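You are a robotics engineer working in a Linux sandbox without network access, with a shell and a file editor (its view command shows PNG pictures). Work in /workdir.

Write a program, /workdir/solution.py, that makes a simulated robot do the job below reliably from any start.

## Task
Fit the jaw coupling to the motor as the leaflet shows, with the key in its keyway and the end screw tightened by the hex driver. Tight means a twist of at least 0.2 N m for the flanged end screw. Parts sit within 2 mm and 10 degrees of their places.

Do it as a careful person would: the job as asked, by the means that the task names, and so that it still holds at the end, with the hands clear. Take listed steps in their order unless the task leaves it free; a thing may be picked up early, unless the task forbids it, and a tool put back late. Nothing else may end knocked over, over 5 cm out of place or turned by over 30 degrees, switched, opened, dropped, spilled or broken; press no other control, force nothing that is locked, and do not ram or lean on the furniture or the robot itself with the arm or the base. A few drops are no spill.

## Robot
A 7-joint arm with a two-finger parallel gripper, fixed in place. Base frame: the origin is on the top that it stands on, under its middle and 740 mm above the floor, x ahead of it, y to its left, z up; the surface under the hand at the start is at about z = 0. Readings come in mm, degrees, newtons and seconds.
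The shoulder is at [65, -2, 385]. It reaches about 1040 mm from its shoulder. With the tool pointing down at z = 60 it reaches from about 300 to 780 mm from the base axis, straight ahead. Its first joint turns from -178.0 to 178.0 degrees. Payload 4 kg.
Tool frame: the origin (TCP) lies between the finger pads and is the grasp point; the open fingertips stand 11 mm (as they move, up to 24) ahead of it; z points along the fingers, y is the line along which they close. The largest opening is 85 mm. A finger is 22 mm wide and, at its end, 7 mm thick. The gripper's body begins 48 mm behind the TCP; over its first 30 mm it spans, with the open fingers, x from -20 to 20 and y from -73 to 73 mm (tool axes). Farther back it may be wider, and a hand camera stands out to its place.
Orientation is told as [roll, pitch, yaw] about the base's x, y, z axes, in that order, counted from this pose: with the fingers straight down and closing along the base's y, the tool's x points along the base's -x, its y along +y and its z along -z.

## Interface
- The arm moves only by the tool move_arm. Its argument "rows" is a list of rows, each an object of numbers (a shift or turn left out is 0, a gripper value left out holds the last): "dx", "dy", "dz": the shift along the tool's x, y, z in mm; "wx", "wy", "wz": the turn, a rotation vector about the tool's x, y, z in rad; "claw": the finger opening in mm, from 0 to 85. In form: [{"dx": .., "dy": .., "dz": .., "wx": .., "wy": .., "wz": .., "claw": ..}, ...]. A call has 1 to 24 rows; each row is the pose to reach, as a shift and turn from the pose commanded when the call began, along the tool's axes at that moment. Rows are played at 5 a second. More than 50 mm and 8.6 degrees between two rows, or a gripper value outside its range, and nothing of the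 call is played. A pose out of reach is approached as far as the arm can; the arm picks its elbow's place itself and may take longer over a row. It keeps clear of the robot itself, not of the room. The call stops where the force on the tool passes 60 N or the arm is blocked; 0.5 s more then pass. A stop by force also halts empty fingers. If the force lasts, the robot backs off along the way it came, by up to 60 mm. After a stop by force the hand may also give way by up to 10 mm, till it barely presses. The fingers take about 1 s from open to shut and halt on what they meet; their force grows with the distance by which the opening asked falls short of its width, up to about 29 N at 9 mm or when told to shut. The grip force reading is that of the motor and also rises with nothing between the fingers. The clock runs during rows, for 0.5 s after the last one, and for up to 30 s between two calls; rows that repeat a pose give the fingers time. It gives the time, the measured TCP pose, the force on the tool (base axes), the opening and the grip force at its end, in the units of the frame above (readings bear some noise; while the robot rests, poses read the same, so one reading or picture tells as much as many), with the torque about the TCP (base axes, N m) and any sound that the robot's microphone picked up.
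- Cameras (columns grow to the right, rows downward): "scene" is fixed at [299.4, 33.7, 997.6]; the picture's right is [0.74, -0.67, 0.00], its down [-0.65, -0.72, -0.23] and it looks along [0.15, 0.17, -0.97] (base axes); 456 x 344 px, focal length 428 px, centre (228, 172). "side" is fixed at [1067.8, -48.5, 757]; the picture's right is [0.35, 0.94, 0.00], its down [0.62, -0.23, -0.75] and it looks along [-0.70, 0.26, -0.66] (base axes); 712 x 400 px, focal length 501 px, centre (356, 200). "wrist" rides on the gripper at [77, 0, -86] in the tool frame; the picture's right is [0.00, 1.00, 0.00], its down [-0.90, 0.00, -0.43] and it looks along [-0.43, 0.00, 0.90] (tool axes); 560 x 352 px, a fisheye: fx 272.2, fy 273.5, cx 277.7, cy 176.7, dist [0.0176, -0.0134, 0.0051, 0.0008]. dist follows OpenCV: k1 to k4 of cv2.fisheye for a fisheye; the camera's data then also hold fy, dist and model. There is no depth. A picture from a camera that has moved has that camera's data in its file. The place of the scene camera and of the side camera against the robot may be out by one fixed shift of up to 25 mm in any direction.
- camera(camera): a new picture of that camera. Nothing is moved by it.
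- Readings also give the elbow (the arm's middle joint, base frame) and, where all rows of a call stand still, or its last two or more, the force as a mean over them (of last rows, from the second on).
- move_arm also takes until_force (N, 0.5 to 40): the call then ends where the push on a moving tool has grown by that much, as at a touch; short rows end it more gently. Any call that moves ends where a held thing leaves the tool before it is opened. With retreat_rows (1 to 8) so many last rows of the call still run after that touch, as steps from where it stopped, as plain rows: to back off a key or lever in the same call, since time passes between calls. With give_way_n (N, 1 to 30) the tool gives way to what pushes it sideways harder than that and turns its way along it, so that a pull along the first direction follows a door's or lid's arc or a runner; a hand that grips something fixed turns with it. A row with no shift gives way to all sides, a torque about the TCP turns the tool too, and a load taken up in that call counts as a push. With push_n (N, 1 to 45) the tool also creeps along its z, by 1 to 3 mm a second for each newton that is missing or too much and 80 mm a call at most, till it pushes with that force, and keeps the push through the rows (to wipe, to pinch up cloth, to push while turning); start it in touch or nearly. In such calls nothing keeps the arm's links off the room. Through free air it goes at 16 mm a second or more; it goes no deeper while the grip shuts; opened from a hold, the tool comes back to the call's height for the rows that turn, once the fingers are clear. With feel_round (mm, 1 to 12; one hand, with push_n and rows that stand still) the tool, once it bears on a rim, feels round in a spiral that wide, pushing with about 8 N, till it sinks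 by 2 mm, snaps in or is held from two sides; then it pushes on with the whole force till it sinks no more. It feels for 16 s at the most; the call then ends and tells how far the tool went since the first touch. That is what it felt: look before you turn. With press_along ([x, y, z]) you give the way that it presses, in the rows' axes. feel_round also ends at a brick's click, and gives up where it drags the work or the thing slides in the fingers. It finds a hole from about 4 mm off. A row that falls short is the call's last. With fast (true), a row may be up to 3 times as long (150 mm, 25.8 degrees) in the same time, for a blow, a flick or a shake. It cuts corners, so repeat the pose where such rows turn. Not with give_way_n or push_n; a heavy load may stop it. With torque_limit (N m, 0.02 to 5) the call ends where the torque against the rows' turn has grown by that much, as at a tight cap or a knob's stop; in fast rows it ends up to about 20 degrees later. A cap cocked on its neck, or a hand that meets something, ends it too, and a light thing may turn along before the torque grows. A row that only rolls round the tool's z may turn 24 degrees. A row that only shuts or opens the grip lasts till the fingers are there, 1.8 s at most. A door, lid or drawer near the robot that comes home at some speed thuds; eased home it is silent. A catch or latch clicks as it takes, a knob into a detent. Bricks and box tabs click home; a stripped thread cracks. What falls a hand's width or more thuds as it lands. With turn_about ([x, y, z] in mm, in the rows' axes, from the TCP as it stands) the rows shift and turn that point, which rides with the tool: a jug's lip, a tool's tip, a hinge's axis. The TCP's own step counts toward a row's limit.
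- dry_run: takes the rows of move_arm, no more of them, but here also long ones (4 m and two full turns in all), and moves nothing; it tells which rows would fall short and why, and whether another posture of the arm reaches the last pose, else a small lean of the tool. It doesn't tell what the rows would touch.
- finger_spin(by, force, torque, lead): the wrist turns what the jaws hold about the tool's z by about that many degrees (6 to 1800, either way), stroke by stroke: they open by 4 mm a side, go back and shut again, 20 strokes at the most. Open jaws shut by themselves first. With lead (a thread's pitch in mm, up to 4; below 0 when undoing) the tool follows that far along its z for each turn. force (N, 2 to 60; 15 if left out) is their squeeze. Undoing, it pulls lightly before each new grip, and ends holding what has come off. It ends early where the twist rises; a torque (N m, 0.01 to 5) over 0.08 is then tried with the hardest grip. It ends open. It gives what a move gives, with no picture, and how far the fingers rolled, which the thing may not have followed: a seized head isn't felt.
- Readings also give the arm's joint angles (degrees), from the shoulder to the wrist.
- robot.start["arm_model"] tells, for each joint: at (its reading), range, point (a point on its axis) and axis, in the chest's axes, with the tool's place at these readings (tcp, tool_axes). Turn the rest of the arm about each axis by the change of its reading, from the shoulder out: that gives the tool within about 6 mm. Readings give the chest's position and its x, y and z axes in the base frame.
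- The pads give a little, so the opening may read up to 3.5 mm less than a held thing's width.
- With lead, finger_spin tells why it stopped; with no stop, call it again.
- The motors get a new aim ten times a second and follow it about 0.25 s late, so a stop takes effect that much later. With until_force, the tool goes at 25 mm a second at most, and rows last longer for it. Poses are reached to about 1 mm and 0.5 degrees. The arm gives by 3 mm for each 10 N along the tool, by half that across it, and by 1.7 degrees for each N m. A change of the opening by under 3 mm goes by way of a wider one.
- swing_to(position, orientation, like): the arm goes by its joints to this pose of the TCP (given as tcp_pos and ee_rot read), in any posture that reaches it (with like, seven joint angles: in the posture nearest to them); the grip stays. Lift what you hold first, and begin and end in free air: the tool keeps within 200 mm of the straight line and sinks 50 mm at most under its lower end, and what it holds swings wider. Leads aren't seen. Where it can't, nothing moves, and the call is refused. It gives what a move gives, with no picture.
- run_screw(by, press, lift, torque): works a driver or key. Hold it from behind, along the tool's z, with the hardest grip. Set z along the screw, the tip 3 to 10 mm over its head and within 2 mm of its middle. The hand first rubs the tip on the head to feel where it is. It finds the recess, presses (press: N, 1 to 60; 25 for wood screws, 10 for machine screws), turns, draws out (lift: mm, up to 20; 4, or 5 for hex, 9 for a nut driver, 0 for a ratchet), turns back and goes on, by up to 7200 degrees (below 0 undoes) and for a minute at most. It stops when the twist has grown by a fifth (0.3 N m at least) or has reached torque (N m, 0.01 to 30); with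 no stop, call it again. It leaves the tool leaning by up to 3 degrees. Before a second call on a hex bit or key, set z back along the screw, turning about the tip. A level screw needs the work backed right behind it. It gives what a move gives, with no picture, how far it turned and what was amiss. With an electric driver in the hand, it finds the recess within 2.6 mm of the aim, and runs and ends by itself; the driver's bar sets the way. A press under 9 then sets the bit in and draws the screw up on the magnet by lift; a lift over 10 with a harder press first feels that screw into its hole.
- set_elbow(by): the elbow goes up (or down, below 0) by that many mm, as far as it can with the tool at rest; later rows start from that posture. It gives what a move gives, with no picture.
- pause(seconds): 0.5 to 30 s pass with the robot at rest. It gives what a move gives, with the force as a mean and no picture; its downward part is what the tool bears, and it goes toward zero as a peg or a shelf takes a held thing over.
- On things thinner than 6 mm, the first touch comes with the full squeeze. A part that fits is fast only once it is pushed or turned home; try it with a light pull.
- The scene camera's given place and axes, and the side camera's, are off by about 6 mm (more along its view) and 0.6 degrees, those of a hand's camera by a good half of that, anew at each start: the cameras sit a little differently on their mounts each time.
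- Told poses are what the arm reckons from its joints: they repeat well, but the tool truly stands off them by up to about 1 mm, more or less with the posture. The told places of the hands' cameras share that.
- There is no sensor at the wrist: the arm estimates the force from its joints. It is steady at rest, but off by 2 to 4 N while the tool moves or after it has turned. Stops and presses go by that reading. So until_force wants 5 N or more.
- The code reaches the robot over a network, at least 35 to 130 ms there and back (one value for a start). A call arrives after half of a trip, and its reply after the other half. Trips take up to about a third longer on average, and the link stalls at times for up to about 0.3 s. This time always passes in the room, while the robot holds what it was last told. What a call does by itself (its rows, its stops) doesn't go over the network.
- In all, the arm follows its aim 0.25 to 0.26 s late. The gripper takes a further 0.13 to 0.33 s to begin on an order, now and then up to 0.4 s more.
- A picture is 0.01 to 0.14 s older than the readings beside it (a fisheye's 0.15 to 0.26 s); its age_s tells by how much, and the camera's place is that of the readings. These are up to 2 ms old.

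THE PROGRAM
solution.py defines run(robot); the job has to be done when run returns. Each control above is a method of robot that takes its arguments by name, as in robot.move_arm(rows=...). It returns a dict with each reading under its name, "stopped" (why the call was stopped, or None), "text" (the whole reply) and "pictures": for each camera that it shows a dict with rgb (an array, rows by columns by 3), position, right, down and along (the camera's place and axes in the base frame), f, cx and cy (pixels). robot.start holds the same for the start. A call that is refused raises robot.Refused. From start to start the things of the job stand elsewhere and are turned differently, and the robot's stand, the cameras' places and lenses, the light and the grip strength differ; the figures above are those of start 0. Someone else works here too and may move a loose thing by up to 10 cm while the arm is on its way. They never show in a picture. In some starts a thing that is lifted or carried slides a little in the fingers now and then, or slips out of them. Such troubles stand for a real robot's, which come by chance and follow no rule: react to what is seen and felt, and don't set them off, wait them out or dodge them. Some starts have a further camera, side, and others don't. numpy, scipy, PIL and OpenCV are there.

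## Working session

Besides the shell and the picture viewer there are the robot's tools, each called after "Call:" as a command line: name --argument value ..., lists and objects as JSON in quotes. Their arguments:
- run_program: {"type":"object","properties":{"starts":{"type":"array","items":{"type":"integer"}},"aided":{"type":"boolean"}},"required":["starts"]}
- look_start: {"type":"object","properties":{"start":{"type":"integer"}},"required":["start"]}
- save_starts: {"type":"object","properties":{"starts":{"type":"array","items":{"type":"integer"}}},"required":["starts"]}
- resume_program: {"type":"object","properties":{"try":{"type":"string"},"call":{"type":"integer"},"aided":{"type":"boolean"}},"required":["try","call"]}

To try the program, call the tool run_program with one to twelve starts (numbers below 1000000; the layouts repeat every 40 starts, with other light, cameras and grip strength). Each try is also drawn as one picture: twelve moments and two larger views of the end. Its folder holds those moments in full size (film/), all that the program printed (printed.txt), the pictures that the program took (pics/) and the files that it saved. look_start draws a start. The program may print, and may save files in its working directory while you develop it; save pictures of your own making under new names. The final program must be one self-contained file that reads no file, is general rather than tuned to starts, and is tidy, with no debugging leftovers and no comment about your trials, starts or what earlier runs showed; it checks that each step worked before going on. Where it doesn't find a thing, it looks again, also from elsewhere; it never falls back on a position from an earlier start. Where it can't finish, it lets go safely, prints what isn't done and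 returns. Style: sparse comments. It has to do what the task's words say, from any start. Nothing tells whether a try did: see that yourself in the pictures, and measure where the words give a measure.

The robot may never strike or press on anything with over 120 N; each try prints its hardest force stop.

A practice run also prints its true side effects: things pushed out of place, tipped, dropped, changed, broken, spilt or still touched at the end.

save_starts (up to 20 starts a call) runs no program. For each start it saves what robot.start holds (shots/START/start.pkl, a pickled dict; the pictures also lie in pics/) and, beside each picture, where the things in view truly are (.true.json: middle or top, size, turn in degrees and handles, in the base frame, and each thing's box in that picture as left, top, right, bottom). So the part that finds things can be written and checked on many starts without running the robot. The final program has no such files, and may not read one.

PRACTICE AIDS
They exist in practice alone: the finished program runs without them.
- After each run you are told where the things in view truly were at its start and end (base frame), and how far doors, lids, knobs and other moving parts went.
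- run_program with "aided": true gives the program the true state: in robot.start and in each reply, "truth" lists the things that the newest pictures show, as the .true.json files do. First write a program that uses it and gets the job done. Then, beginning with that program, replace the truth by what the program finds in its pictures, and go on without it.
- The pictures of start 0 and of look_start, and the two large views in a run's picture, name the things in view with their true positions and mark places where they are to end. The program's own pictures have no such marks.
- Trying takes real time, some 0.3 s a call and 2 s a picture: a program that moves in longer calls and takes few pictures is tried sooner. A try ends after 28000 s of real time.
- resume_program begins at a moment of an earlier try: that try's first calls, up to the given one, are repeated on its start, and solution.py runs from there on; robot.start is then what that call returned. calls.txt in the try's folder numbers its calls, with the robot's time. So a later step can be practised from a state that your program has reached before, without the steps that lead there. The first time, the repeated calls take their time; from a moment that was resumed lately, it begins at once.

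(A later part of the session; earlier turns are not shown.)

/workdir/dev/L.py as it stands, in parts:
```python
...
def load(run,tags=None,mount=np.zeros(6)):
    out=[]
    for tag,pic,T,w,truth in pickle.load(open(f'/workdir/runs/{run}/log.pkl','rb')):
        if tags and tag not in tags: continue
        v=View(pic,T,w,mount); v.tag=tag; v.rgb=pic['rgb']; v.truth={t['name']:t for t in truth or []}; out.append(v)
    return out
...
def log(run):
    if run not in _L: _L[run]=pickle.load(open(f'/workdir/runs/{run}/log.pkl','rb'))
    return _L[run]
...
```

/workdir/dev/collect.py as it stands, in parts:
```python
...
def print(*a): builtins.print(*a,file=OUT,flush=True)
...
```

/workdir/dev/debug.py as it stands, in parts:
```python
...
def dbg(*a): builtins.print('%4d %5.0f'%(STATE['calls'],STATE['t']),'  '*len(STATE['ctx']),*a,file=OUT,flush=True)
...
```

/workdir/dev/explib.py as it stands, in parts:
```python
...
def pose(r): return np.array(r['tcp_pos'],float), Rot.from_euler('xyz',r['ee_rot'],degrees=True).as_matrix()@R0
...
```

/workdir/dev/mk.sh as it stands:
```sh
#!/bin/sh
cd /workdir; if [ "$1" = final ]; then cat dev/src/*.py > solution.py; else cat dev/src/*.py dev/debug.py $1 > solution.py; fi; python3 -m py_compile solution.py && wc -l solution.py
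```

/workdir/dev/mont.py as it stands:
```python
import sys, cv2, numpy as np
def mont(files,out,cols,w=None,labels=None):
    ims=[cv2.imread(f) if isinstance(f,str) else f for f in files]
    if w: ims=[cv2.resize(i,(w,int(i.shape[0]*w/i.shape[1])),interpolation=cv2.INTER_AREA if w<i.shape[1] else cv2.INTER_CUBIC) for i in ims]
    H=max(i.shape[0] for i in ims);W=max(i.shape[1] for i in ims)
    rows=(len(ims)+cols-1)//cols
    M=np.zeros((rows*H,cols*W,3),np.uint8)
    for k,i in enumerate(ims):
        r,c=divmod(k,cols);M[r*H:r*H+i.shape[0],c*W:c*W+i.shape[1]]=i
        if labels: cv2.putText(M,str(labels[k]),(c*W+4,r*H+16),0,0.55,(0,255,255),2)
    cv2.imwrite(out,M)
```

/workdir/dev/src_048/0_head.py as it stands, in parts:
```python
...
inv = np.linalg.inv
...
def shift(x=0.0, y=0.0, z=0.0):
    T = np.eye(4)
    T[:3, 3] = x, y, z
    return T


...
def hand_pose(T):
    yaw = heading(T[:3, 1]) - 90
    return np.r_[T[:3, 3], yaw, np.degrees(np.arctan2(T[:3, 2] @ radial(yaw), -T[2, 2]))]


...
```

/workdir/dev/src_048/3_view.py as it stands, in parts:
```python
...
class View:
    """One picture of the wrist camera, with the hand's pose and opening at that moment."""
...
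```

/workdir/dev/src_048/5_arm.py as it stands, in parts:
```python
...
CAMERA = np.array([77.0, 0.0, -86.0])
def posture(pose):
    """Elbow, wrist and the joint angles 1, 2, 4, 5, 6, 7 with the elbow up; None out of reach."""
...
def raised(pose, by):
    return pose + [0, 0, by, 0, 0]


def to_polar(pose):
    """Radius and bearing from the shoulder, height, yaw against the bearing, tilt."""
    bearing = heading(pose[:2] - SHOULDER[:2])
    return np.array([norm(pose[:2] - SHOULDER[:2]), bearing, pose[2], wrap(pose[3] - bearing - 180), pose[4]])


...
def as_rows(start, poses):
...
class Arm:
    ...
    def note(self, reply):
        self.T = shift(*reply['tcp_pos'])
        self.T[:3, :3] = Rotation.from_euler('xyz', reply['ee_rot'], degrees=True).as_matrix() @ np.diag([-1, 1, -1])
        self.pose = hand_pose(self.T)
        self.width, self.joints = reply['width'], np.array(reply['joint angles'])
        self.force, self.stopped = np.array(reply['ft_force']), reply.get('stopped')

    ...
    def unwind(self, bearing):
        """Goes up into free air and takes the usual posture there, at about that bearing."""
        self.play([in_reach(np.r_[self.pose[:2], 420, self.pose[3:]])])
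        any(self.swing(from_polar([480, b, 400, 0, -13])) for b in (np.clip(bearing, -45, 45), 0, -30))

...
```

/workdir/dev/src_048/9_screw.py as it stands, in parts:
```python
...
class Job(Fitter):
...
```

Call:
run_program --starts '[1000,1046,1093,1155,1196,1237,1278,1319,1321,1363,1407,1448]' --aided false

```text
start 1000: the program ran to its end; ended at 1269 s after 972 calls; force stops 0; side effects: none; picture: runs/049_start1000/film.png
truly, at the start (base frame, mm): motor hub middle [679.0, 181.0, 20.0], turned -7.0 degrees; coupling spider middle [467.0, 309.0, 8.0], turned -19.0 degrees; pump hub middle [264.0, 246.0, 20.0], turned -143.0 degrees; flanged end screw middle [749.0, 365.0, 11.0], turned -80.0 degrees; leaflet middle [440.0, 540.0, 133.0], turned -5.0 degrees
truly, at the end (base frame, mm): motor hub middle [550.0, 210.0, 139.0], turned 0.0 degrees; shaft key middle [605.0, 120.0, 3.0], turned 152.0 degrees; pump hub middle [264.0, 246.0, 20.0], turned -143.0 degrees; flanged end screw middle [749.0, 365.0, 11.0], turned -80.0 degrees; hex driver middle [864.0, 218.0, 71.0], turned -15.0 degrees; parts block middle [811.0, 231.0, 17.0], turned -15.0 degrees
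Trouble: the key slipped out of the fingers.
Trouble: the key slipped out of the fingers.
Trouble: the key lies where the hand cannot take it.
Trouble: the key lies where the hand cannot take it.
Trouble: the key lies where the hand cannot take it.
Trouble: there is no place to put the key down.
Trouble: the key slipped out of the fingers.
Trouble: the key slipped out of the fingers.
Trouble: the arm does not get to its goal.
Trouble: the arm does not get to its goal.
Not done: put the key in its keyway; put in the end screw; tighten the end screw; put the driver back in its stand; fit the spider; fit the pump hub.

start 1046: the program ran to its end; ended at 1072 s after 797 calls; force stops 0; side effects: none; picture: runs/049_start1046/film.png
truly, at the start (base frame, mm): motor hub middle [650.0, 153.0, 20.0], turned -20.0 degrees; shaft key middle [369.0, 177.0, 12.0], turned -119.0 degrees; coupling spider middle [394.0, 226.0, 8.0], turned -140.0 degrees; pump hub middle [544.0, 406.0, 20.0], turned 100.0 degrees; flanged end screw middle [462.0, 152.0, 11.0], turned -168.0 degrees; lid middle [495.0, -396.0, 153.0], turned -120.0 degrees; hex driver middle [314.0, 37.0, 71.0], turned -149.0 degrees; penetrating oil can middle [495.0, -396.0, 81.0], turned -120.0 degrees; leaflet middle [794.0, 28.0, 133.0], turned -129.0 degrees
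truly, at the end (base frame, mm): motor hub middle [537.0, 241.0, 139.0], turned -136.0 degrees; coupling spider middle [538.0, 241.0, 152.0], turned 165.0 degrees; pump hub middle [538.0, 241.0, 165.0], turned 105.0 degrees; flanged end screw middle [537.0, 240.0, 141.0], turned -62.0 degrees; hex driver middle [315.0, 38.0, 71.0], turned -94.0 degrees; leaflet middle [794.0, 28.0, 133.0], turned -129.0 degrees; parts block middle [362.0, 66.0, 17.0], turned -149.0 degrees
Trouble: the spider slipped out of the fingers.
The coupling is fitted and the end screw is tight.

start 1093: the program ran to its end; ended at 867 s after 644 calls; force stops 0; side effects: none; picture: runs/049_start1093/film.png
truly, at the start (base frame, mm): motor hub middle [577.0, 292.0, 20.0], turned 118.0 degrees; shaft key middle [555.0, -21.0, 12.0], turned 76.0 degrees; coupling spider middle [723.0, 329.0, 8.0], turned 175.0 degrees; pump hub middle [693.0, 183.0, 20.0], turned -61.0 degrees; flanged end screw middle [412.0, 18.0, 11.0], turned -144.0 degrees; hex driver middle [262.0, 45.0, 71.0], turned -140.0 degrees
truly, at the end (base frame, mm): motor hub middle [502.0, 134.0, 139.0], turned -135.0 degrees; shaft key middle [496.0, 141.0, 131.0], turned 135.0 degrees; coupling spider middle [503.0, 135.0, 152.0], turned 165.0 degrees; pump hub middle [503.0, 134.0, 165.0], turned -15.0 degrees; flanged end screw middle [502.0, 134.0, 141.0], turned -130.0 degrees; hex driver middle [262.0, 46.0, 71.0], turned 24.0 degrees; parts block middle [304.0, 81.0, 17.0], turned -140.0 degrees; leaflet middle [647.0, -181.0, 133.0], turned -124.0 degrees
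The coupling is fitted and the end screw is tight.

start 1155: the program ran to its end; ended at 847 s after 627 calls; force stops 0; side effects: none; picture: runs/049_start1155/film.png
truly, at the start (base frame, mm): motor hub middle [705.0, 122.0, 20.0], turned 141.0 degrees; coupling spider middle [799.0, 361.0, 8.0], turned 163.0 degrees; pump hub middle [543.0, 426.0, 20.0], turned 86.0 degrees; flanged end screw middle [333.0, 174.0, 11.0], turned -47.0 degrees
truly, at the end (base frame, mm): motor hub middle [573.0, 205.0, 139.0], turned -134.0 degrees; coupling spider middle [573.0, 205.0, 152.0], turned 165.0 degrees; pump hub middle [573.0, 205.0, 165.0], turned 105.0 degrees; flanged end screw middle [573.0, 205.0, 141.0], turned -65.0 degrees; hex driver middle [438.0, -39.0, 71.0], turned -128.0 degrees; parts block middle [491.0, -21.0, 17.0], turned -163.0 degrees; leaflet middle [878.0, 46.0, 133.0], turned -136.0 degrees
The coupling is fitted and the end screw is tight.

start 1196: the program ran to its end; ended at 934 s after 577 calls; force stops 10, the hardest at 78 N; side effects: none; picture: runs/049_start1196/film.png
truly, at the start (base frame, mm): motor hub middle [406.0, 395.0, 20.0], turned -75.0 degrees; coupling spider middle [565.0, 388.0, 8.0], turned -160.0 degrees; pump hub middle [295.0, 360.0, 20.0], turned -129.0 degrees; flanged end screw middle [708.0, 311.0, 11.0], turned 130.0 degrees; hex driver middle [782.0, 189.0, 71.0], turned 27.0 degrees; parts block middle [733.0, 163.0, 17.0], turned 27.0 degrees
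truly, at the end (base frame, mm): motor hub middle [500.0, 260.0, 139.0], turned 1.0 degrees; coupling spider middle [565.0, 388.0, 8.0], turned -160.0 degrees; pump hub middle [295.0, 360.0, 20.0], turned -129.0 degrees; flanged end screw middle [544.0, 211.0, 19.0], turned -80.0 degrees; hex driver middle [782.0, 189.0, 71.0], turned 27.0 degrees; parts block middle [733.0, 163.0, 17.0], turned 27.0 degrees
Trouble: the end screw slipped out of the fingers.
Trouble: the way is blocked.
Trouble: the way is blocked.
Trouble: the way is blocked.
Trouble: the way is blocked.
Trouble: the way is blocked.
Trouble: the way is blocked.
Not done: put in the end screw; tighten the end screw; put the driver back in its stand; fit the spider; fit the pump hub.

start 1237: the program ran to its end; ended at 818 s after 595 calls; force stops 0; side effects: none; picture: runs/049_start1237/film.png
truly, at the start (base frame, mm): motor hub middle [560.0, 511.0, 20.0], turned 111.0 degrees; coupling spider middle [412.0, 355.0, 8.0], turned -105.0 degrees; pump hub middle [616.0, 122.0, 20.0], turned 122.0 degrees; flanged end screw middle [515.0, 18.0, 11.0], turned 87.0 degrees; hex driver middle [347.0, 91.0, 71.0], turned -101.0 degrees
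truly, at the end (base frame, mm): motor hub middle [502.0, 205.0, 139.0], turned -135.0 degrees; coupling spider middle [502.0, 205.0, 152.0], turned -134.0 degrees; pump hub middle [502.0, 204.0, 165.0], turned 106.0 degrees; flanged end screw middle [502.0, 205.0, 141.0], turned 116.0 degrees; hex driver middle [349.0, 91.0, 71.0], turned -24.0 degrees; parts block middle [358.0, 144.0, 17.0], turned -101.0 degrees; leaflet middle [642.0, -95.0, 133.0], turned -130.0 degrees
The coupling is fitted and the end screw is tight.

start 1278: the program ran to its end; ended at 893 s after 659 calls; force stops 0; side effects: none; picture: runs/049_start1278/film.png
truly, at the start (base frame, mm): motor hub middle [412.0, 214.0, 20.0], turned 88.0 degrees; coupling spider middle [626.0, 331.0, 8.0], turned -46.0 degrees; pump hub middle [545.0, 66.0, 20.0], turned 17.0 degrees; flanged end screw middle [382.0, 84.0, 11.0], turned -35.0 degrees
truly, at the end (base frame, mm): motor hub middle [573.0, 205.0, 139.0], turned -134.0 degrees; coupling spider middle [573.0, 205.0, 152.0], turned -75.0 degrees; pump hub middle [573.0, 205.0, 165.0], turned -15.0 degrees; flanged end screw middle [573.0, 205.0, 141.0], turned -11.0 degrees; leaflet middle [724.0, -68.0, 133.0], turned -150.0 degrees; hex driver middle [340.0, 1.0, 71.0], turned -94.0 degrees; parts block middle [379.0, 39.0, 17.0], turned -135.0 degrees
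The coupling is fitted and the end screw is tight.

start 1319: the program ran to its end; ended at 934 s after 692 calls; force stops 0; side effects: none; picture: runs/049_start1319/film.png
truly, at the start (base frame, mm): motor hub middle [493.0, 372.0, 20.0], turned 147.0 degrees; shaft key middle [516.0, 71.0, 3.0], turned -44.0 degrees; coupling spider middle [757.0, 363.0, 8.0], turned 171.0 degrees; pump hub middle [727.0, 234.0, 20.0], turned -76.0 degrees; flanged end screw middle [411.0, 195.0, 11.0], turned -159.0 degrees; hex driver middle [417.0, -51.0, 71.0], turned -126.0 degrees; leaflet middle [689.0, -35.0, 133.0], turned -138.0 degrees; parts block middle [450.0, -7.0, 17.0], turned -126.0 degrees; lid middle [495.0, -396.0, 153.0], turned -120.0 degrees; penetrating oil can middle [495.0, -396.0, 81.0], turned -120.0 degrees
truly, at the end (base frame, mm): motor hub middle [537.0, 240.0, 139.0], turned -134.0 degrees; coupling spider middle [538.0, 241.0, 152.0], turned 166.0 degrees; pump hub middle [538.0, 240.0, 165.0], turned -135.0 degrees; flanged end screw middle [537.0, 240.0, 141.0], turned 141.0 degrees; leaflet middle [689.0, -35.0, 133.0], turned -138.0 degrees; hex driver middle [419.0, -52.0, 71.0], turned -74.0 degrees; parts block middle [451.0, -7.0, 17.0], turned -125.0 degrees
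The coupling is fitted and the end screw is tight.

start 1321: the program ran to its end; ended at 833 s after 607 calls; force stops 0; side effects: none; picture: runs/049_start1321/film.png
truly, at the start (base frame, mm): motor hub middle [490.0, 357.0, 20.0], turned -122.0 degrees; shaft key middle [394.0, 76.0, 12.0], turned -76.0 degrees; coupling spider middle [557.0, 72.0, 8.0], turned 120.0 degrees; pump hub middle [641.0, 296.0, 20.0], turned 10.0 degrees; flanged end screw middle [350.0, 51.0, 11.0], turned 10.0 degrees; hex driver middle [193.0, 109.0, 71.0], turned -160.0 degrees
truly, at the end (base frame, mm): motor hub middle [467.0, 170.0, 139.0], turned -135.0 degrees; coupling spider middle [467.0, 169.0, 152.0], turned 164.0 degrees; pump hub middle [467.0, 169.0, 165.0], turned -16.0 degrees; flanged end screw middle [467.0, 170.0, 141.0], turned 38.0 degrees; hex driver middle [194.0, 110.0, 71.0], turned -80.0 degrees; leaflet middle [712.0, -25.0, 133.0], turned -128.0 degrees; parts block middle [245.0, 129.0, 17.0], turned -160.0 degrees
The coupling is fitted and the end screw is tight.

start 1363: the program ran to its end; ended at 910 s after 636 calls; force stops 0; side effects: none; picture: runs/049_start1363/film.png
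truly, at the start (base frame, mm): motor hub middle [686.0, 221.0, 20.0], turned -139.0 degrees; shaft key middle [541.0, 14.0, 12.0], turned 15.0 degrees; coupling spider middle [382.0, 134.0, 8.0], turned 83.0 degrees; pump hub middle [419.0, 279.0, 20.0], turned 52.0 degrees; flanged end screw middle [449.0, 0.0, 11.0], turned 71.0 degrees; hex driver middle [396.0, 0.0, 71.0], turned -145.0 degrees; parts block middle [441.0, 31.0, 17.0], turned -145.0 degrees; leaflet middle [755.0, -26.0, 133.0], turned -138.0 degrees
truly, at the end (base frame, mm): motor hub middle [538.0, 170.0, 139.0], turned -136.0 degrees; shaft key middle [531.0, 176.0, 131.0], turned 43.0 degrees; coupling spider middle [538.0, 170.0, 152.0], turned 45.0 degrees; pump hub middle [538.0, 171.0, 164.0], turned -15.0 degrees; flanged end screw middle [537.0, 170.0, 141.0], turned 96.0 degrees; hex driver middle [395.0, -1.0, 71.0], turned 56.0 degrees; parts block middle [442.0, 31.0, 17.0], turned -145.0 degrees; leaflet middle [755.0, -26.0, 133.0], turned -138.0 degrees
The coupling is fitted and the end screw is tight.

start 1407: the program ran to its end; ended at 861 s after 626 calls; force stops 0; side effects: none; picture: runs/049_start1407/film.png
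truly, at the start (base frame, mm): motor hub middle [374.0, 270.0, 20.0], turned -102.0 degrees; shaft key middle [446.0, 192.0, 12.0], turned 175.0 degrees; coupling spider middle [495.0, 417.0, 8.0], turned 148.0 degrees; pump hub middle [700.0, 235.0, 20.0], turned 147.0 degrees; flanged end screw middle [408.0, 36.0, 11.0], turned -2.0 degrees; hex driver middle [453.0, -7.0, 71.0], turned -143.0 degrees; lid middle [495.0, -396.0, 153.0], turned -120.0 degrees; penetrating oil can middle [495.0, -396.0, 81.0], turned -120.0 degrees; parts block middle [497.0, 26.0, 17.0], turned -143.0 degrees
truly, at the end (base frame, mm): motor hub middle [537.0, 240.0, 139.0], turned -135.0 degrees; shaft key middle [531.0, 247.0, 131.0], turned -133.0 degrees; coupling spider middle [538.0, 240.0, 152.0], turned 105.0 degrees; pump hub middle [538.0, 240.0, 165.0], turned 105.0 degrees; flanged end screw middle [537.0, 240.0, 141.0], turned 4.0 degrees; hex driver middle [453.0, -9.0, 71.0], turned -64.0 degrees; parts block middle [497.0, 26.0, 17.0], turned -143.0 degrees; leaflet middle [829.0, 63.0, 133.0], turned -124.0 degrees
The coupling is fitted and the end screw is tight.

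start 1448: the program ran to its end; ended at 79 s after 75 calls; force stops 0; side effects: none; picture: runs/049_start1448/film.png
truly, at the start (base frame, mm): motor hub middle [338.0, 281.0, 20.0], turned 106.0 degrees; shaft key middle [590.0, -182.0, 3.0], turned 12.0 degrees; coupling spider middle [378.0, 54.0, 8.0], turned 167.0 degrees; pump hub middle [547.0, 28.0, 20.0], turned 0.0 degrees; flanged end screw middle [513.0, -275.0, 11.0], turned 167.0 degrees; hex driver middle [696.0, -173.0, 71.0], turned -15.0 degrees; parts block middle [643.0, -158.0, 17.0], turned -15.0 degrees; leaflet middle [628.0, 181.0, 133.0], turned -45.0 degrees
truly, at the end (base frame, mm): motor hub middle [338.0, 281.0, 20.0], turned 106.0 degrees; shaft key middle [590.0, -182.0, 3.0], turned 12.0 degrees; coupling spider middle [378.0, 54.0, 8.0], turned 167.0 degrees; pump hub middle [547.0, 28.0, 20.0], turned 0.0 degrees; flanged end screw middle [513.0, -275.0, 11.0], turned 167.0 degrees
Trouble: the way is blocked.
Trouble: the arm does not get to its goal.
Trouble: the arm does not get to its goal.
Trouble: the arm does not get to its goal.
Trouble: the arm does not get to its goal.
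Trouble: the arm does not get to its goal.
Trouble: the arm does not get to its goal.
Trouble: the arm does not get to its goal.
Trouble: the arm does not get to its goal.
Trouble: the arm does not get to its goal.
Trouble: the arm does not get to its goal.
Trouble: the arm does not get to its goal.
Not done: find the motor and the parts; fit the motor hub; put the key in its keyway; put in the end screw; tighten the end screw; put the driver back in its stand; fit the spider; fit the pump hub.
```

View /workdir/runs/049_start1448/film.png

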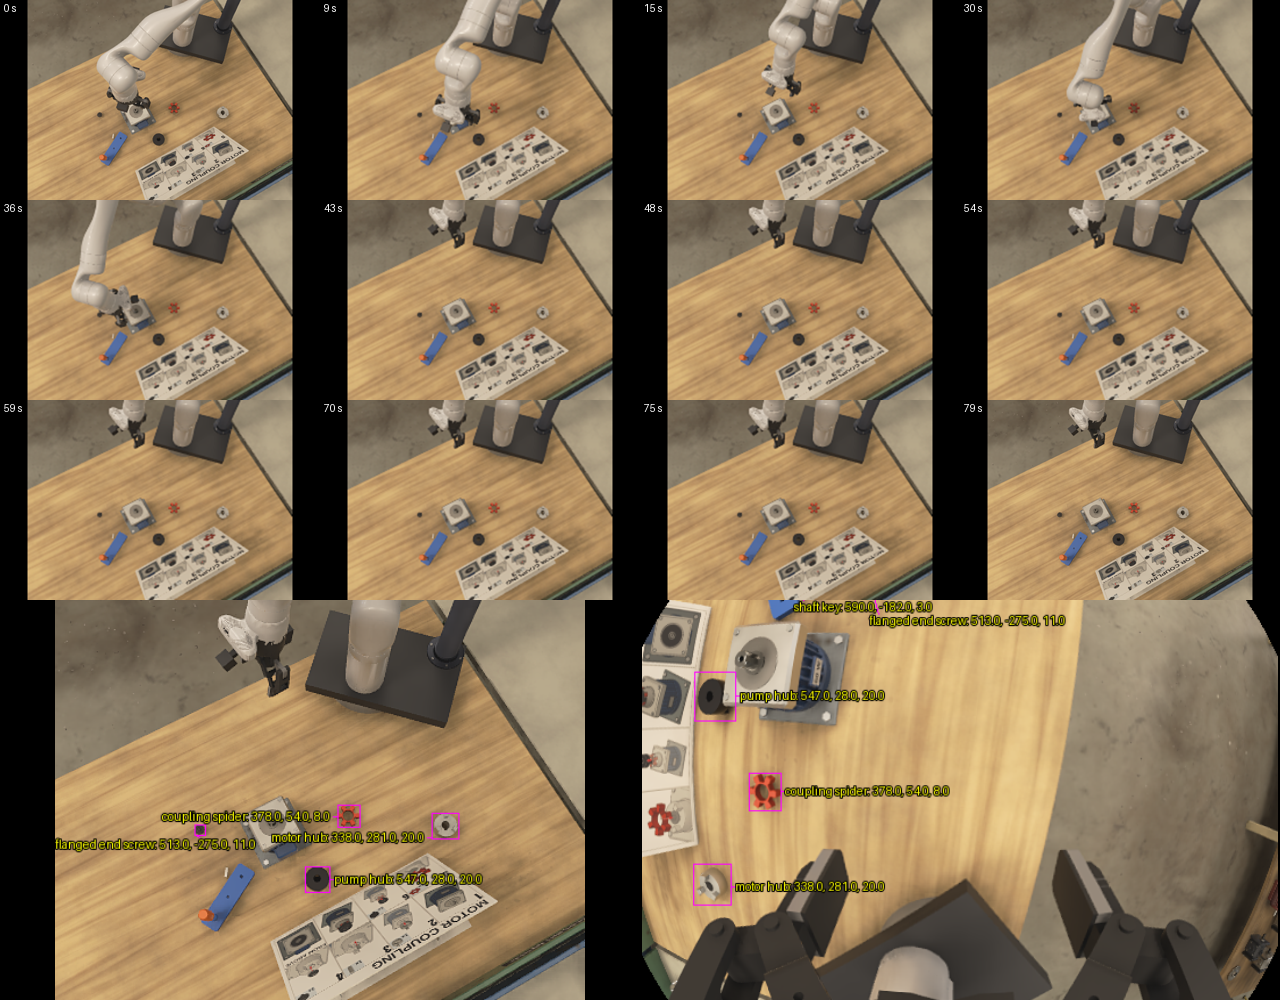

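```bash
cd /workdir/runs; ls 049_start1448; cut -c1-220 049_start1448/calls.txt | head -40
```

```text
calls.txt
film
film.png
pics
printed.txt
solution.py
1 1.0 s move_arm
2 9.4 s swing_to
3 10.6 s move_arm
4 11.6 s pause
5 11.7 s camera
6 11.8 s dry_run
7 14.0 s move_arm
8 15.1 s pause
9 15.1 s camera
10 16.6 s dry_run
11 19.0 s move_arm
12 20.1 s pause
13 20.1 s camera
14 20.2 s dry_run
15 23.6 s move_arm
16 24.7 s pause
17 24.7 s camera
18 24.9 s dry_run
19 30.2 s move_arm
20 31.2 s move_arm
21 32.3 s pause
22 32.3 s camera
23 32.5 s dry_run
24 35.8 s move_arm
25 36.9 s pause
26 37.0 s camera
27 37.1 s dry_run
28 42.5 s move_arm
29 43.3 s move_arm
30 44.2 s move_arm
31 45.2 s move_arm
32 46.0 s move_arm
33 46.7 s move_arm
34 47.5 s move_arm
35 48.3 s move_arm
36 49.0 s move_arm
37 49.8 s move_arm
38 50.5 s move_arm
39 51.3 s move_arm
40 52.1 s move_arm
```

```bash
cd /workdir/dev; ./mk.sh
```

```text
2023 solution.py
```

Call:
run_program --starts '[1448,1196,1000]' --aided true

```text
start 1448: the program ran to its end; ended at 79 s after 75 calls; force stops 0; side effects: none; picture: runs/050_start1448/film.png
truly, at the start (base frame, mm): motor hub middle [338.0, 281.0, 20.0], turned 106.0 degrees; shaft key middle [590.0, -182.0, 3.0], turned 12.0 degrees; coupling spider middle [378.0, 54.0, 8.0], turned 167.0 degrees; pump hub middle [547.0, 28.0, 20.0], turned 0.0 degrees; flanged end screw middle [513.0, -275.0, 11.0], turned 167.0 degrees; hex driver middle [696.0, -173.0, 71.0], turned -15.0 degrees; parts block middle [643.0, -158.0, 17.0], turned -15.0 degrees; leaflet middle [628.0, 181.0, 133.0], turned -45.0 degrees
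truly, at the end (base frame, mm): motor hub middle [338.0, 281.0, 20.0], turned 106.0 degrees; shaft key middle [590.0, -182.0, 3.0], turned 12.0 degrees; coupling spider middle [378.0, 54.0, 8.0], turned 167.0 degrees; pump hub middle [547.0, 28.0, 20.0], turned 0.0 degrees; flanged end screw middle [513.0, -275.0, 11.0], turned 167.0 degrees
Trouble: the way is blocked.
Trouble: the arm does not get to its goal.
Trouble: the arm does not get to its goal.
Trouble: the arm does not get to its goal.
Trouble: the arm does not get to its goal.
Trouble: the arm does not get to its goal.
Trouble: the arm does not get to its goal.
Trouble: the arm does not get to its goal.
Trouble: the arm does not get to its goal.
Trouble: the arm does not get to its goal.
Trouble: the arm does not get to its goal.
Trouble: the arm does not get to its goal.
Not done: find the motor and the parts; fit the motor hub; put the key in its keyway; put in the end screw; tighten the end screw; put the driver back in its stand; fit the spider; fit the pump hub.

start 1196: the program ran to its end; ended at 1456 s after 1139 calls; force stops 0; side effects: none; picture: runs/050_start1196/film.png
truly, at the start (base frame, mm): motor hub middle [406.0, 395.0, 20.0], turned -75.0 degrees; coupling spider middle [565.0, 388.0, 8.0], turned -160.0 degrees; pump hub middle [295.0, 360.0, 20.0], turned -129.0 degrees; flanged end screw middle [708.0, 311.0, 11.0], turned 130.0 degrees; hex driver middle [782.0, 189.0, 71.0], turned 27.0 degrees; parts block middle [733.0, 163.0, 17.0], turned 27.0 degrees
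truly, at the end (base frame, mm): motor hub middle [500.0, 260.0, 139.0], turned 0.0 degrees; coupling spider middle [501.0, 260.0, 152.0], turned 180.0 degrees; pump hub middle [501.0, 260.0, 165.0], turned -120.0 degrees; flanged end screw middle [500.0, 260.0, 141.0], turned -119.0 degrees; hex driver middle [781.0, 188.0, 71.0], turned -20.0 degrees; parts block middle [732.0, 162.0, 17.0], turned 27.0 degrees; leaflet middle [416.0, 567.0, 133.0], turned 5.0 degrees
Trouble: the end screw slipped out of the fingers.
Trouble: the end screw slipped out of the fingers.
Trouble: the end screw slipped out of the fingers.
Trouble: the end screw slipped out of the fingers.
Trouble: the hex driver slipped out of the fingers.
The coupling is fitted and the end screw is tight.

start 1000: the program ran to its end; ended at 1093 s after 841 calls; force stops 0; side effects: none; picture: runs/050_start1000/film.png
truly, at the start (base frame, mm): motor hub middle [679.0, 181.0, 20.0], turned -7.0 degrees; coupling spider middle [467.0, 309.0, 8.0], turned -19.0 degrees; pump hub middle [264.0, 246.0, 20.0], turned -143.0 degrees; flanged end screw middle [749.0, 365.0, 11.0], turned -80.0 degrees; leaflet middle [440.0, 540.0, 133.0], turned -5.0 degrees
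truly, at the end (base frame, mm): motor hub middle [550.0, 210.0, 139.0], turned -1.0 degrees; coupling spider middle [550.0, 210.0, 152.0], turned 60.0 degrees; pump hub middle [550.0, 211.0, 165.0], turned -120.0 degrees; flanged end screw middle [550.0, 210.0, 141.0], turned -140.0 degrees; hex driver middle [862.0, 217.0, 71.0], turned 65.0 degrees; parts block middle [809.0, 231.0, 17.0], turned -15.0 degrees; leaflet middle [440.0, 540.0, 133.0], turned -5.0 degrees
Trouble: the key slipped out of the fingers.
Trouble: the end screw slipped out of the fingers.
Trouble: the spider slipped out of the fingers.
The coupling is fitted and the end screw is tight.
```

```bash
cd /workdir/runs; cut -c1-260 050_start1448/dbg.txt | head -14; cd ../dev; python3 - <<'E'
from L import *
for e in log('050_start1448'): print(e['call'],e['joints'],to_polar(hand_pose(e['T'])).round())
E
cat st.py; ls ../runs/049_start1196 ../runs/049_start1196/pics | head -20; ls ../runs/049_start1196/pics | wc -l
```

```text
   0     0    unwind -5.57
  31    45  TROUBLE in survey the way is blocked
  31    45  Trouble: the way is blocked.
  35    48  Trouble: the arm does not get to its goal.
  39    51  Trouble: the arm does not get to its goal.
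  43    54  Trouble: the arm does not get to its goal.
  47    58  Trouble: the arm does not get to its goal.
  51    60  Trouble: the arm does not get to its goal.
  55    64  Trouble: the arm does not get to its goal.
  59    67  Trouble: the arm does not get to its goal.
  63    70  Trouble: the arm does not get to its goal.
  67    73  Trouble: the arm does not get to its goal.
  71    76  Trouble: the arm does not get to its goal.
  75    79  Trouble: the arm does not get to its goal.
5 [-3.9 15.   2.5 91.5 -1.  60.6  1. ] [480.  -6. 400.  -0. -13.]
9 [ -8.3   6.9   5.4 124.2  -0.8  35.9   1.4] [358. -13. 294.   0. -13.]
13 [ 10.2  23.1  15.3 120.3   3.7  31.4 -57.5] [386.  -8. 217. -50. -10.]
17 [   3.4   27.2   28.1  112.4  -31.8   41.5 -102.7] [ 433.  -12.  228. -136.   10.]
22 [-15.9  31.5  -9.2 101.3  13.9  56.1  30.6] [409. -15. 228.  46.  10.]
26 [-45.6  44.5 -40.5  90.3  22.3  62.4 122.8] [459. -18. 217. 140. -10.]
"""st.py run call -> prints python text that restores the Job state logged last before that call"""
import sys,pickle,numpy as np
run,call=sys.argv[1],int(sys.argv[2])
L=pickle.load(open(f'/workdir/runs/{run}/log.pkl','rb'))
e=[x for x in L if x['call']<=call][-1]; n=[x for x in L if x['call']>call]
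print('def restore(robot):\n    job=Job(robot); job.arm.mount=np.array(%r)'%L[-1]['mount'].tolist())
for k,T in e['where'].items(): print('    job.where[%s]=np.array(%r)'%(k,T.round(5).tolist()))
if e['held']:
    print('    job.held=[p for p in (*PARTS,HEX_DRIVER) if p.name==%r][0]; job.hold=job.taken=np.array(%r); job.held_width=job.arm.width'%(e['held'],e['hold'].round(6).tolist()))
print('    return job')
../runs/049_start1196:
calls.txt
film
film.png
pics
printed.txt
solution.py

../runs/049_start1196/pics:
000_scene.json
000_scene.png
000_side.json
000_side.png
000_wrist.json
000_wrist.png
006_wrist.json
006_wrist.png
011_wrist.json
011_wrist.png
016_wrist.json
240
```

View /workdir/runs/049_start1196/film.png

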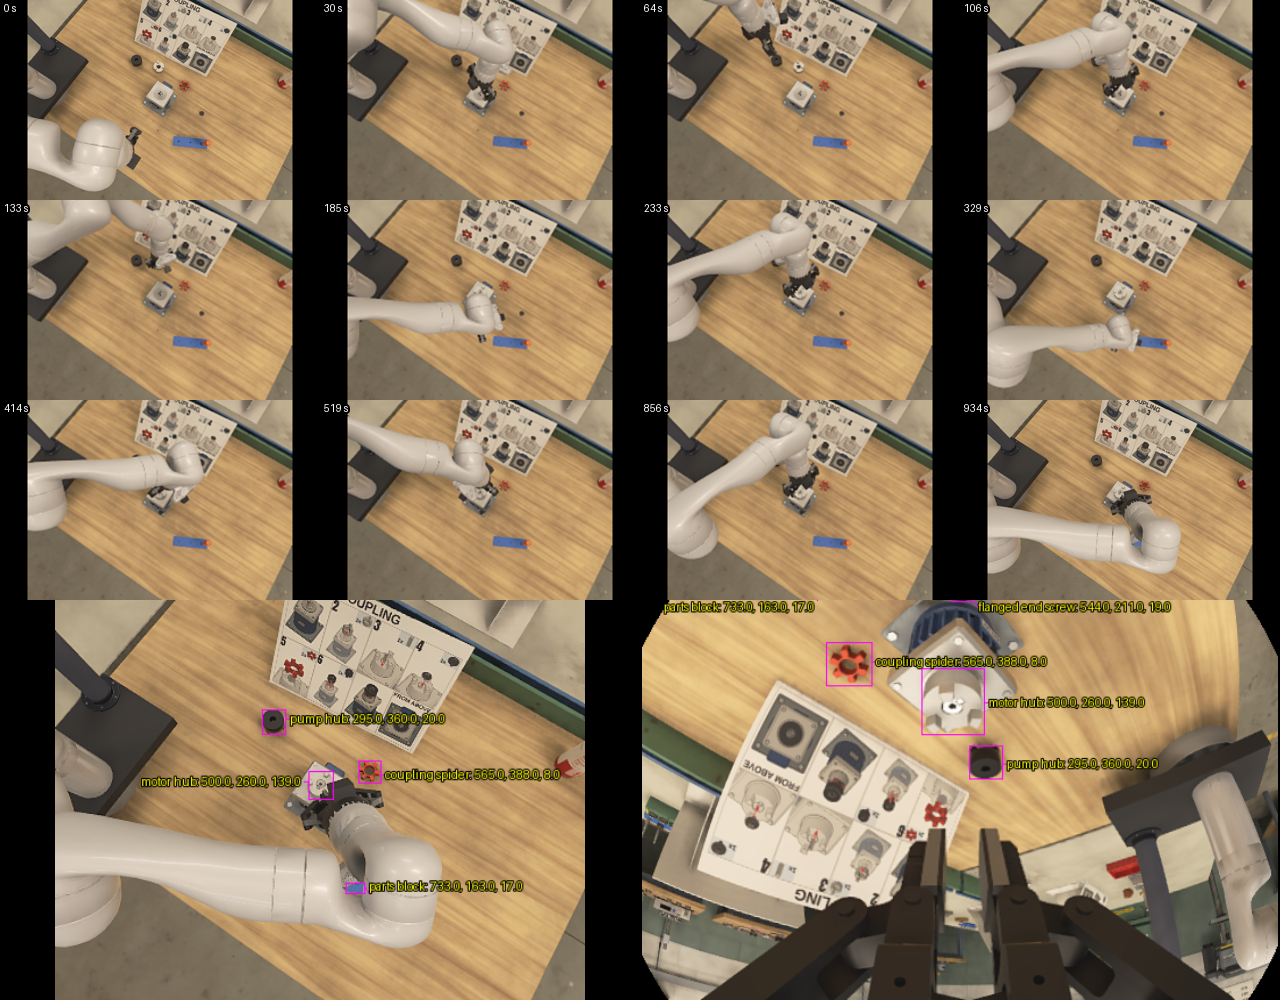

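View /workdir/runs/049_start1000/film.png

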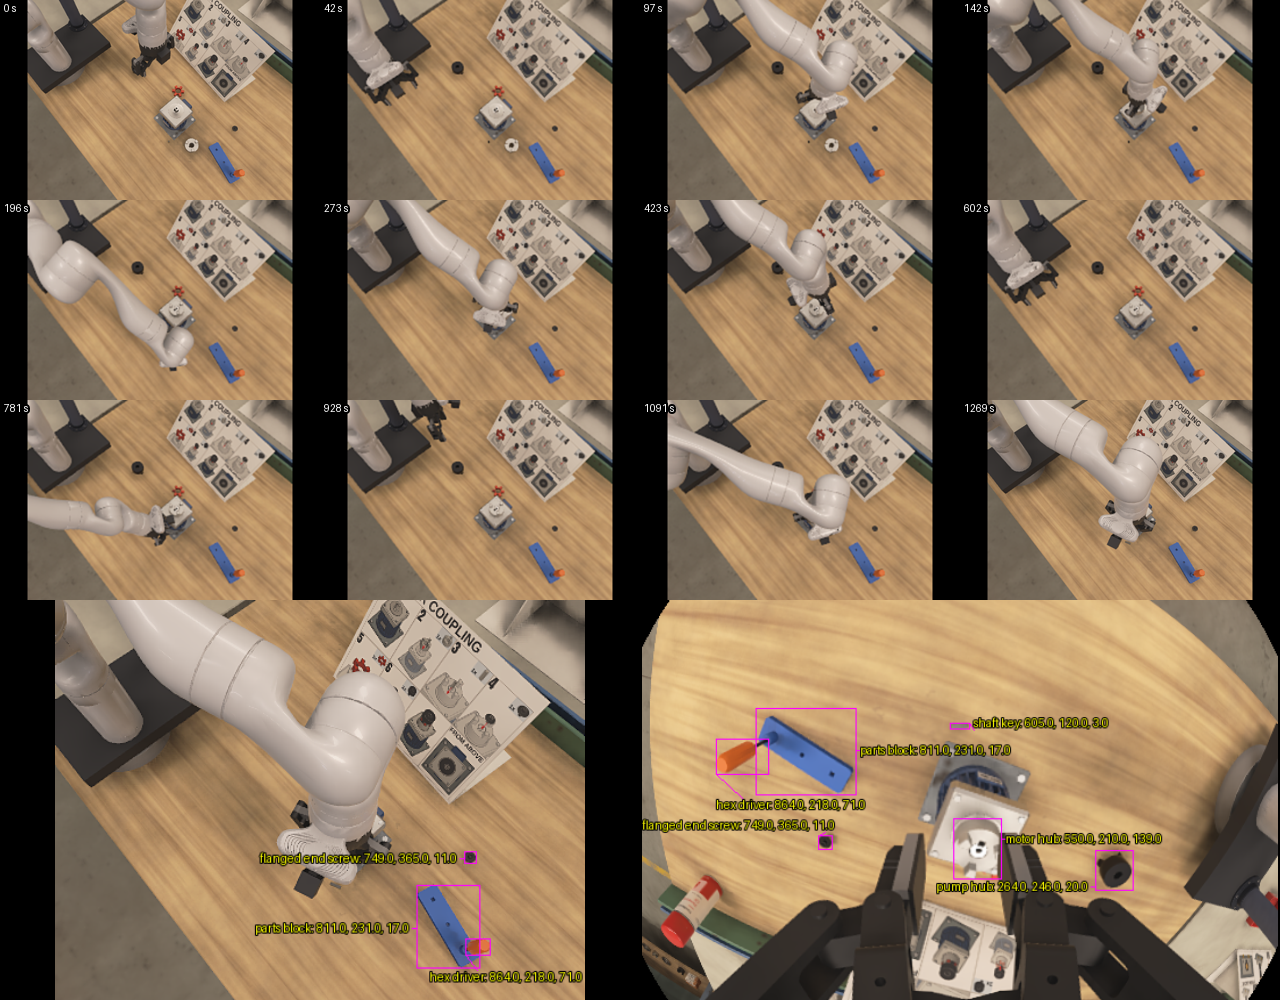

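```bash
cd /workdir/dev; cat > x_p.py <<'E'

def _run(robot):
    job=Job(robot); arm=job.arm
    def show(tag,r=None):
        dbg(tag,to_polar(arm.pose).round(),arm.pose.round(),arm.joints,'usual',posture(arm.pose) and posture(arm.pose)[2].round(),r and r['text'][:420])
    show('start',robot.start)
    r=robot.move_arm(rows=as_rows(arm.T,[raised(arm.pose,20)])); arm.note(r); show('up',r)
    dbg(robot.dry_run(rows=as_rows(arm.T,[raised(arm.pose,30)]))['text'][:500])
    arm.unwind(0); show('unwound')
E
./mk.sh /workdir/dev/x_p.py; cat ../runs/049_start1196/pics/006_wrist.json | head -c 900; echo; sed -n '/^class View/,/def project/p' src/3_view.py
```

```text
2032 solution.py
{"position": [532.2, 251.9, 501.5], "right": [0.4689, -0.8832, 0.002], "down": [-0.8625, -0.4574, 0.2165], "along": [-0.1903, -0.1033, -0.9763], "f": 272.2, "cx": 277.7, "cy": 176.7, "fy": 273.5, "dist": [0.0176, -0.0134, 0.0051, 0.0008], "model": "fisheye", "age_s": 0.21}
class View:
    """One picture of the wrist camera, with the hand's pose and opening at that moment."""

    def __init__(self, picture, hand, width, mount):
        self.hand, self.width = hand, width
        axes = np.array([picture['right'], picture['down'], picture['along']], float).T
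        u, _, vt = np.linalg.svd(axes)
        self.told = shift(*picture['position'])
        self.told[:3, :3] = u @ vt
        self.remount(mount)
        self.focal = np.array([picture['f'], picture.get('fy', picture['f'])])
        self.centre = np.array([picture['cx'], picture['cy']])
        self.dist = picture.get('dist') if picture.get('model') == 'fisheye' else None
        rgb = np.asarray(picture['rgb'], np.float32)
        rgb = cv2.GaussianBlur(rgb, (0, 0), 0.7)
        self.planes = rgb @ np.float32([[0.33, 0.33, 0.33], [0, 1, -1], [0.8, -0.8, 0]]).T
        self.light = cv2.GaussianBlur(self.planes[..., 0], (0, 0), 2) + 40
        gx, gy = (cv2.Sobel(self.planes, -1, *d, scale=1 / 8) / self.light[..., None] for d in ((1, 0), (0, 1)))
        self.tensor = np.dstack([(gx * gx).sum(2), (gx * gy).sum(2), (gy * gy).sum(2)])
        self.colours = self._colours(np.log(rgb + 12))
        around = cv2.medianBlur(rgb.round().astype(np.uint8), 17) + np.float32(12)
        self.colours['speck'] = (norm(np.log((rgb + 12) / around), axis=2) / 0.3).clip(0, 1)
        self.clear = self._clear()

    def remount(self, mount):
        self.camera = self.told @ nudge(mount)
        self.eye = self.camera[:3, 3]

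    def project(self, points):
```

Call:
resume_program --try "050_start1448" --call 28 --aided true

```text
start 1448: the program ran to its end; ended at 48 s after 4 calls; force stops 0; side effects: none; picture: runs/051_start1448/film.png
truly, at the start (base frame, mm): motor hub middle [338.0, 281.0, 20.0], turned 106.0 degrees; shaft key middle [590.0, -182.0, 3.0], turned 12.0 degrees; coupling spider middle [378.0, 54.0, 8.0], turned 167.0 degrees; pump hub middle [547.0, 28.0, 20.0], turned 0.0 degrees; flanged end screw middle [513.0, -275.0, 11.0], turned 167.0 degrees; hex driver middle [696.0, -173.0, 71.0], turned -15.0 degrees; parts block middle [643.0, -158.0, 17.0], turned -15.0 degrees; leaflet middle [628.0, 181.0, 133.0], turned -45.0 degrees
truly, at the end (base frame, mm): motor hub middle [338.0, 281.0, 20.0], turned 106.0 degrees; shaft key middle [590.0, -182.0, 3.0], turned 12.0 degrees; coupling spider middle [378.0, 54.0, 8.0], turned 167.0 degrees; pump hub middle [547.0, 28.0, 20.0], turned 0.0 degrees; flanged end screw middle [513.0, -275.0, 11.0], turned 167.0 degrees; leaflet middle [628.0, 181.0, 133.0], turned -45.0 degrees; hex driver middle [696.0, -173.0, 71.0], turned -15.0 degrees; parts block middle [643.0, -158.0, 17.0], turned -15.0 degrees
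```

```bash
cd /workdir/runs; cut -c1-620 051_start1448/dbg.txt
```

```text
   0     0  start [248. -49. 309.  12. -13.] [ 224. -186.  309. -217.  -13.] [-79.6  -9.7 -21.3 135.9 -12.6  41.8  30.2] usual [-53.  -9. 137.   6.  41.  20.] t: 42.6
tcp_pos: [223.9, -186.5, 308.6]
ee_rot: [-0.2, 12.8, 143.3]
ft_force: [0.3, -2.5, -1.1]
ft_torque: [0.25, -0.09, -0.3]
width: 85.1
grip_force: 0.1
joint angles: [-79.6, -9.7, -21.3, 135.9, -12.6, 41.8, 30.2]
elbow: [41.0, 71.1, 798.9]
joints allow a turn about the tool's z of: [0.0, -20.0]
chest position: [0.0, -0.0, 384.8]
chest axes: [[1.0, 0.0, 0.0], [0.0, 1.0, 0.0], [0.0, 0.0, 1.0]]
   1    43  up [249. -49. 308.  12. -13.] [ 224. -187.  308. -216.  -13.] [-79.6  -9.5 -21.5 135.8 -12.5  41.8  30. ] usual [-53.  -9. 137.   6.  41.  21.] t: 43.4
tcp_pos: [224.4, -186.6, 308.5]
ee_rot: [-0.2, 12.8, 143.5]
ft_force: [0.3, -2.3, -1.1]
ft_torque: [0.16, -0.17, -0.35]
width: 85.1
grip_force: 0.1
joint angles: [-79.6, -9.5, -21.5, 135.8, -12.5, 41.8, 30.0]
elbow: [40.9, 69.8, 798.7]
out of reach, approached as far as the arm can: row 1 (row 1: the arm would meet the robot's body; short by 20.0 mm and 0.0 degrees)
joints allow a turn about the tool's z of: 
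   2    43  DRY would fall short: row 1 (row 1: the arm would meet the robot's body; short by 30.0 mm and 0.0 degrees; another posture of the arm 
   2    43  would fall short: row 1 (row 1: the arm would meet the robot's body; short by 30.0 mm and 0.0 degrees; another posture of the arm reaches the last pose)
   2    43  unwind 0
   4    48  unwound [480.   0. 400.  -0. -13.] [ 540.    0.  400. -180.  -13.] [-0.3 15.1 -0.3 91.5  0.3 60.6 -0.3] usual [ 0. 15. 92. -0. 61. -0.] None
```

```bash
cd /workdir/dev; cat > U.py <<'E'
from L import *
import json,os,re
CAM=np.eye(4); CAM[:3,:3]=np.array([[0,1,0],[-0.90,0,-0.43],[-0.43,0,0.90]]).T; CAM[:3,3]=CAMERA
def cam_in_hand():
    e=log('050_start1000')[3]; v=View(e['pic'],e['T'],e['w'],np.zeros(6)); return inv(e['T'])@v.told
CAM=cam_in_hand()
def pics(run): return sorted(int(os.path.basename(f).split('_')[0]) for f in glob.glob(f'/workdir/runs/{run}/pics/*_wrist.png'))
def hand_of(run,n):
    p=json.load(open(f'/workdir/runs/{run}/pics/{n:03d}_wrist.json'))
    T=shift(*p['position']); u,_,vt=np.linalg.svd(np.array([p['right'],p['down'],p['along']]).T); T[:3,:3]=u@vt
    return p,T@inv(CAM)
def U(run,n,mount=np.zeros(6),w=85):
    p,T=hand_of(run,n); p['rgb']=cv2.imread(f'/workdir/runs/{run}/pics/{n:03d}_wrist.png')[...,::-1].copy()
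    v=View(p,T,w,mount); v.rgb=p['rgb']; v.pic=p; return v
if __name__=='__main__':
    run=sys.argv[1]; lo=int(sys.argv[2]); hi=int(sys.argv[3])
    print('; '.join('%d:%s'%(n,','.join('%d'%x for x in hand_pose(hand_of(run,n)[1]))) for n in pics(run) if lo<=n<=hi))
E
python3 U.py 049_start1196 170 600 | fold -w 220; grep -c . ../runs/049_start1196/calls.txt; cat ../runs/049_start1196/printed.txt | head -20
```

```text
172:574,129,82,-110,0; 175:500,250,217,-179,0; 182:500,251,190,-180,0; 195:502,271,238,80,11; 199:487,263,239,-194,12; 203:496,248,239,-104,12; 208:511,255,239,-19,12; 212:704,310,164,-150,-7; 216:705,310,105,-150,-8; 22
0:704,310,44,-150,-7; 232:689,291,159,-234,12; 236:640,278,158,-154,12; 240:680,309,158,-74,12; 245:694,323,152,-222,-15; 248:695,324,92,-223,-15; 253:695,324,32,-223,-15; 264:601,89,67,-239,41; 277:593,101,162,-164,0; 2
80:594,101,103,-164,0; 286:594,101,43,-165,0; 294:594,101,82,-165,0; 301:507,250,219,-229,12; 306:510,266,218,-149,12; 310:495,272,218,-69,11; 314:336,8,308,-177,-13; 318:466,76,308,-169,-12; 322:596,148,309,-164,-12; 32
7:726,222,309,-161,-12; 331:575,476,309,-136,-12; 335:447,399,308,-134,-12; 339:323,319,309,-129,-12; 343:200,238,309,-120,-12; 348:501,273,239,80,12; 352:488,263,239,-194,12; 356:495,247,239,-104,12; 360:512,255,239,-19
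,12; 366:502,272,238,80,12; 370:487,263,239,-194,11; 374:495,248,238,-104,12; 378:511,255,239,-19,12; 384:550,201,153,-230,44; 387:551,202,92,-229,45; 394:550,201,33,-227,45; 409:548,199,168,-236,13; 413:555,214,219,-156
,12; 417:540,221,188,-76,12; 421:336,8,308,-178,-13; 426:466,76,309,-169,-12; 430:596,148,309,-164,-12; 434:726,222,309,-161,-13; 438:575,476,309,-137,-13; 442:447,399,309,-134,-12; 446:323,320,309,-129,-12; 450:200,238,
309,-120,-12; 455:502,272,238,80,12; 459:487,264,238,-194,12; 463:496,247,239,-104,12; 467:511,256,239,-19,11; 473:558,207,158,-189,30; 478:560,205,96,-190,29; 483:547,205,159,-219,30; 492:502,273,239,80,12; 496:487,262,
239,-194,12; 500:496,249,239,-104,12; 504:511,255,239,-19,12; 510:552,203,159,-219,29; 519:502,271,239,80,12; 523:487,263,239,-194,12; 527:495,247,239,-104,12; 531:511,255,238,-19,12; 537:551,203,159,-219,30; 546:501,273
,240,80,11; 550:487,263,239,-194,12; 554:496,248,239,-104,12; 558:511,256,239,-19,12; 564:551,204,159,-220,30; 574:501,272,238,80,12; 578:487,263,239,-194,11; 582:496,248,239,-104,12; 586:510,255,239,-19,12; 592:551,204,
158,-219,30
577
Trouble: the end screw slipped out of the fingers.
Trouble: the way is blocked.
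Trouble: the way is blocked.
Trouble: the way is blocked.
Trouble: the way is blocked.
Trouble: the way is blocked.
Trouble: the way is blocked.
Not done: put in the end screw; tighten the end screw; put the driver back in its stand; fit the spider; fit the pump hub.
```

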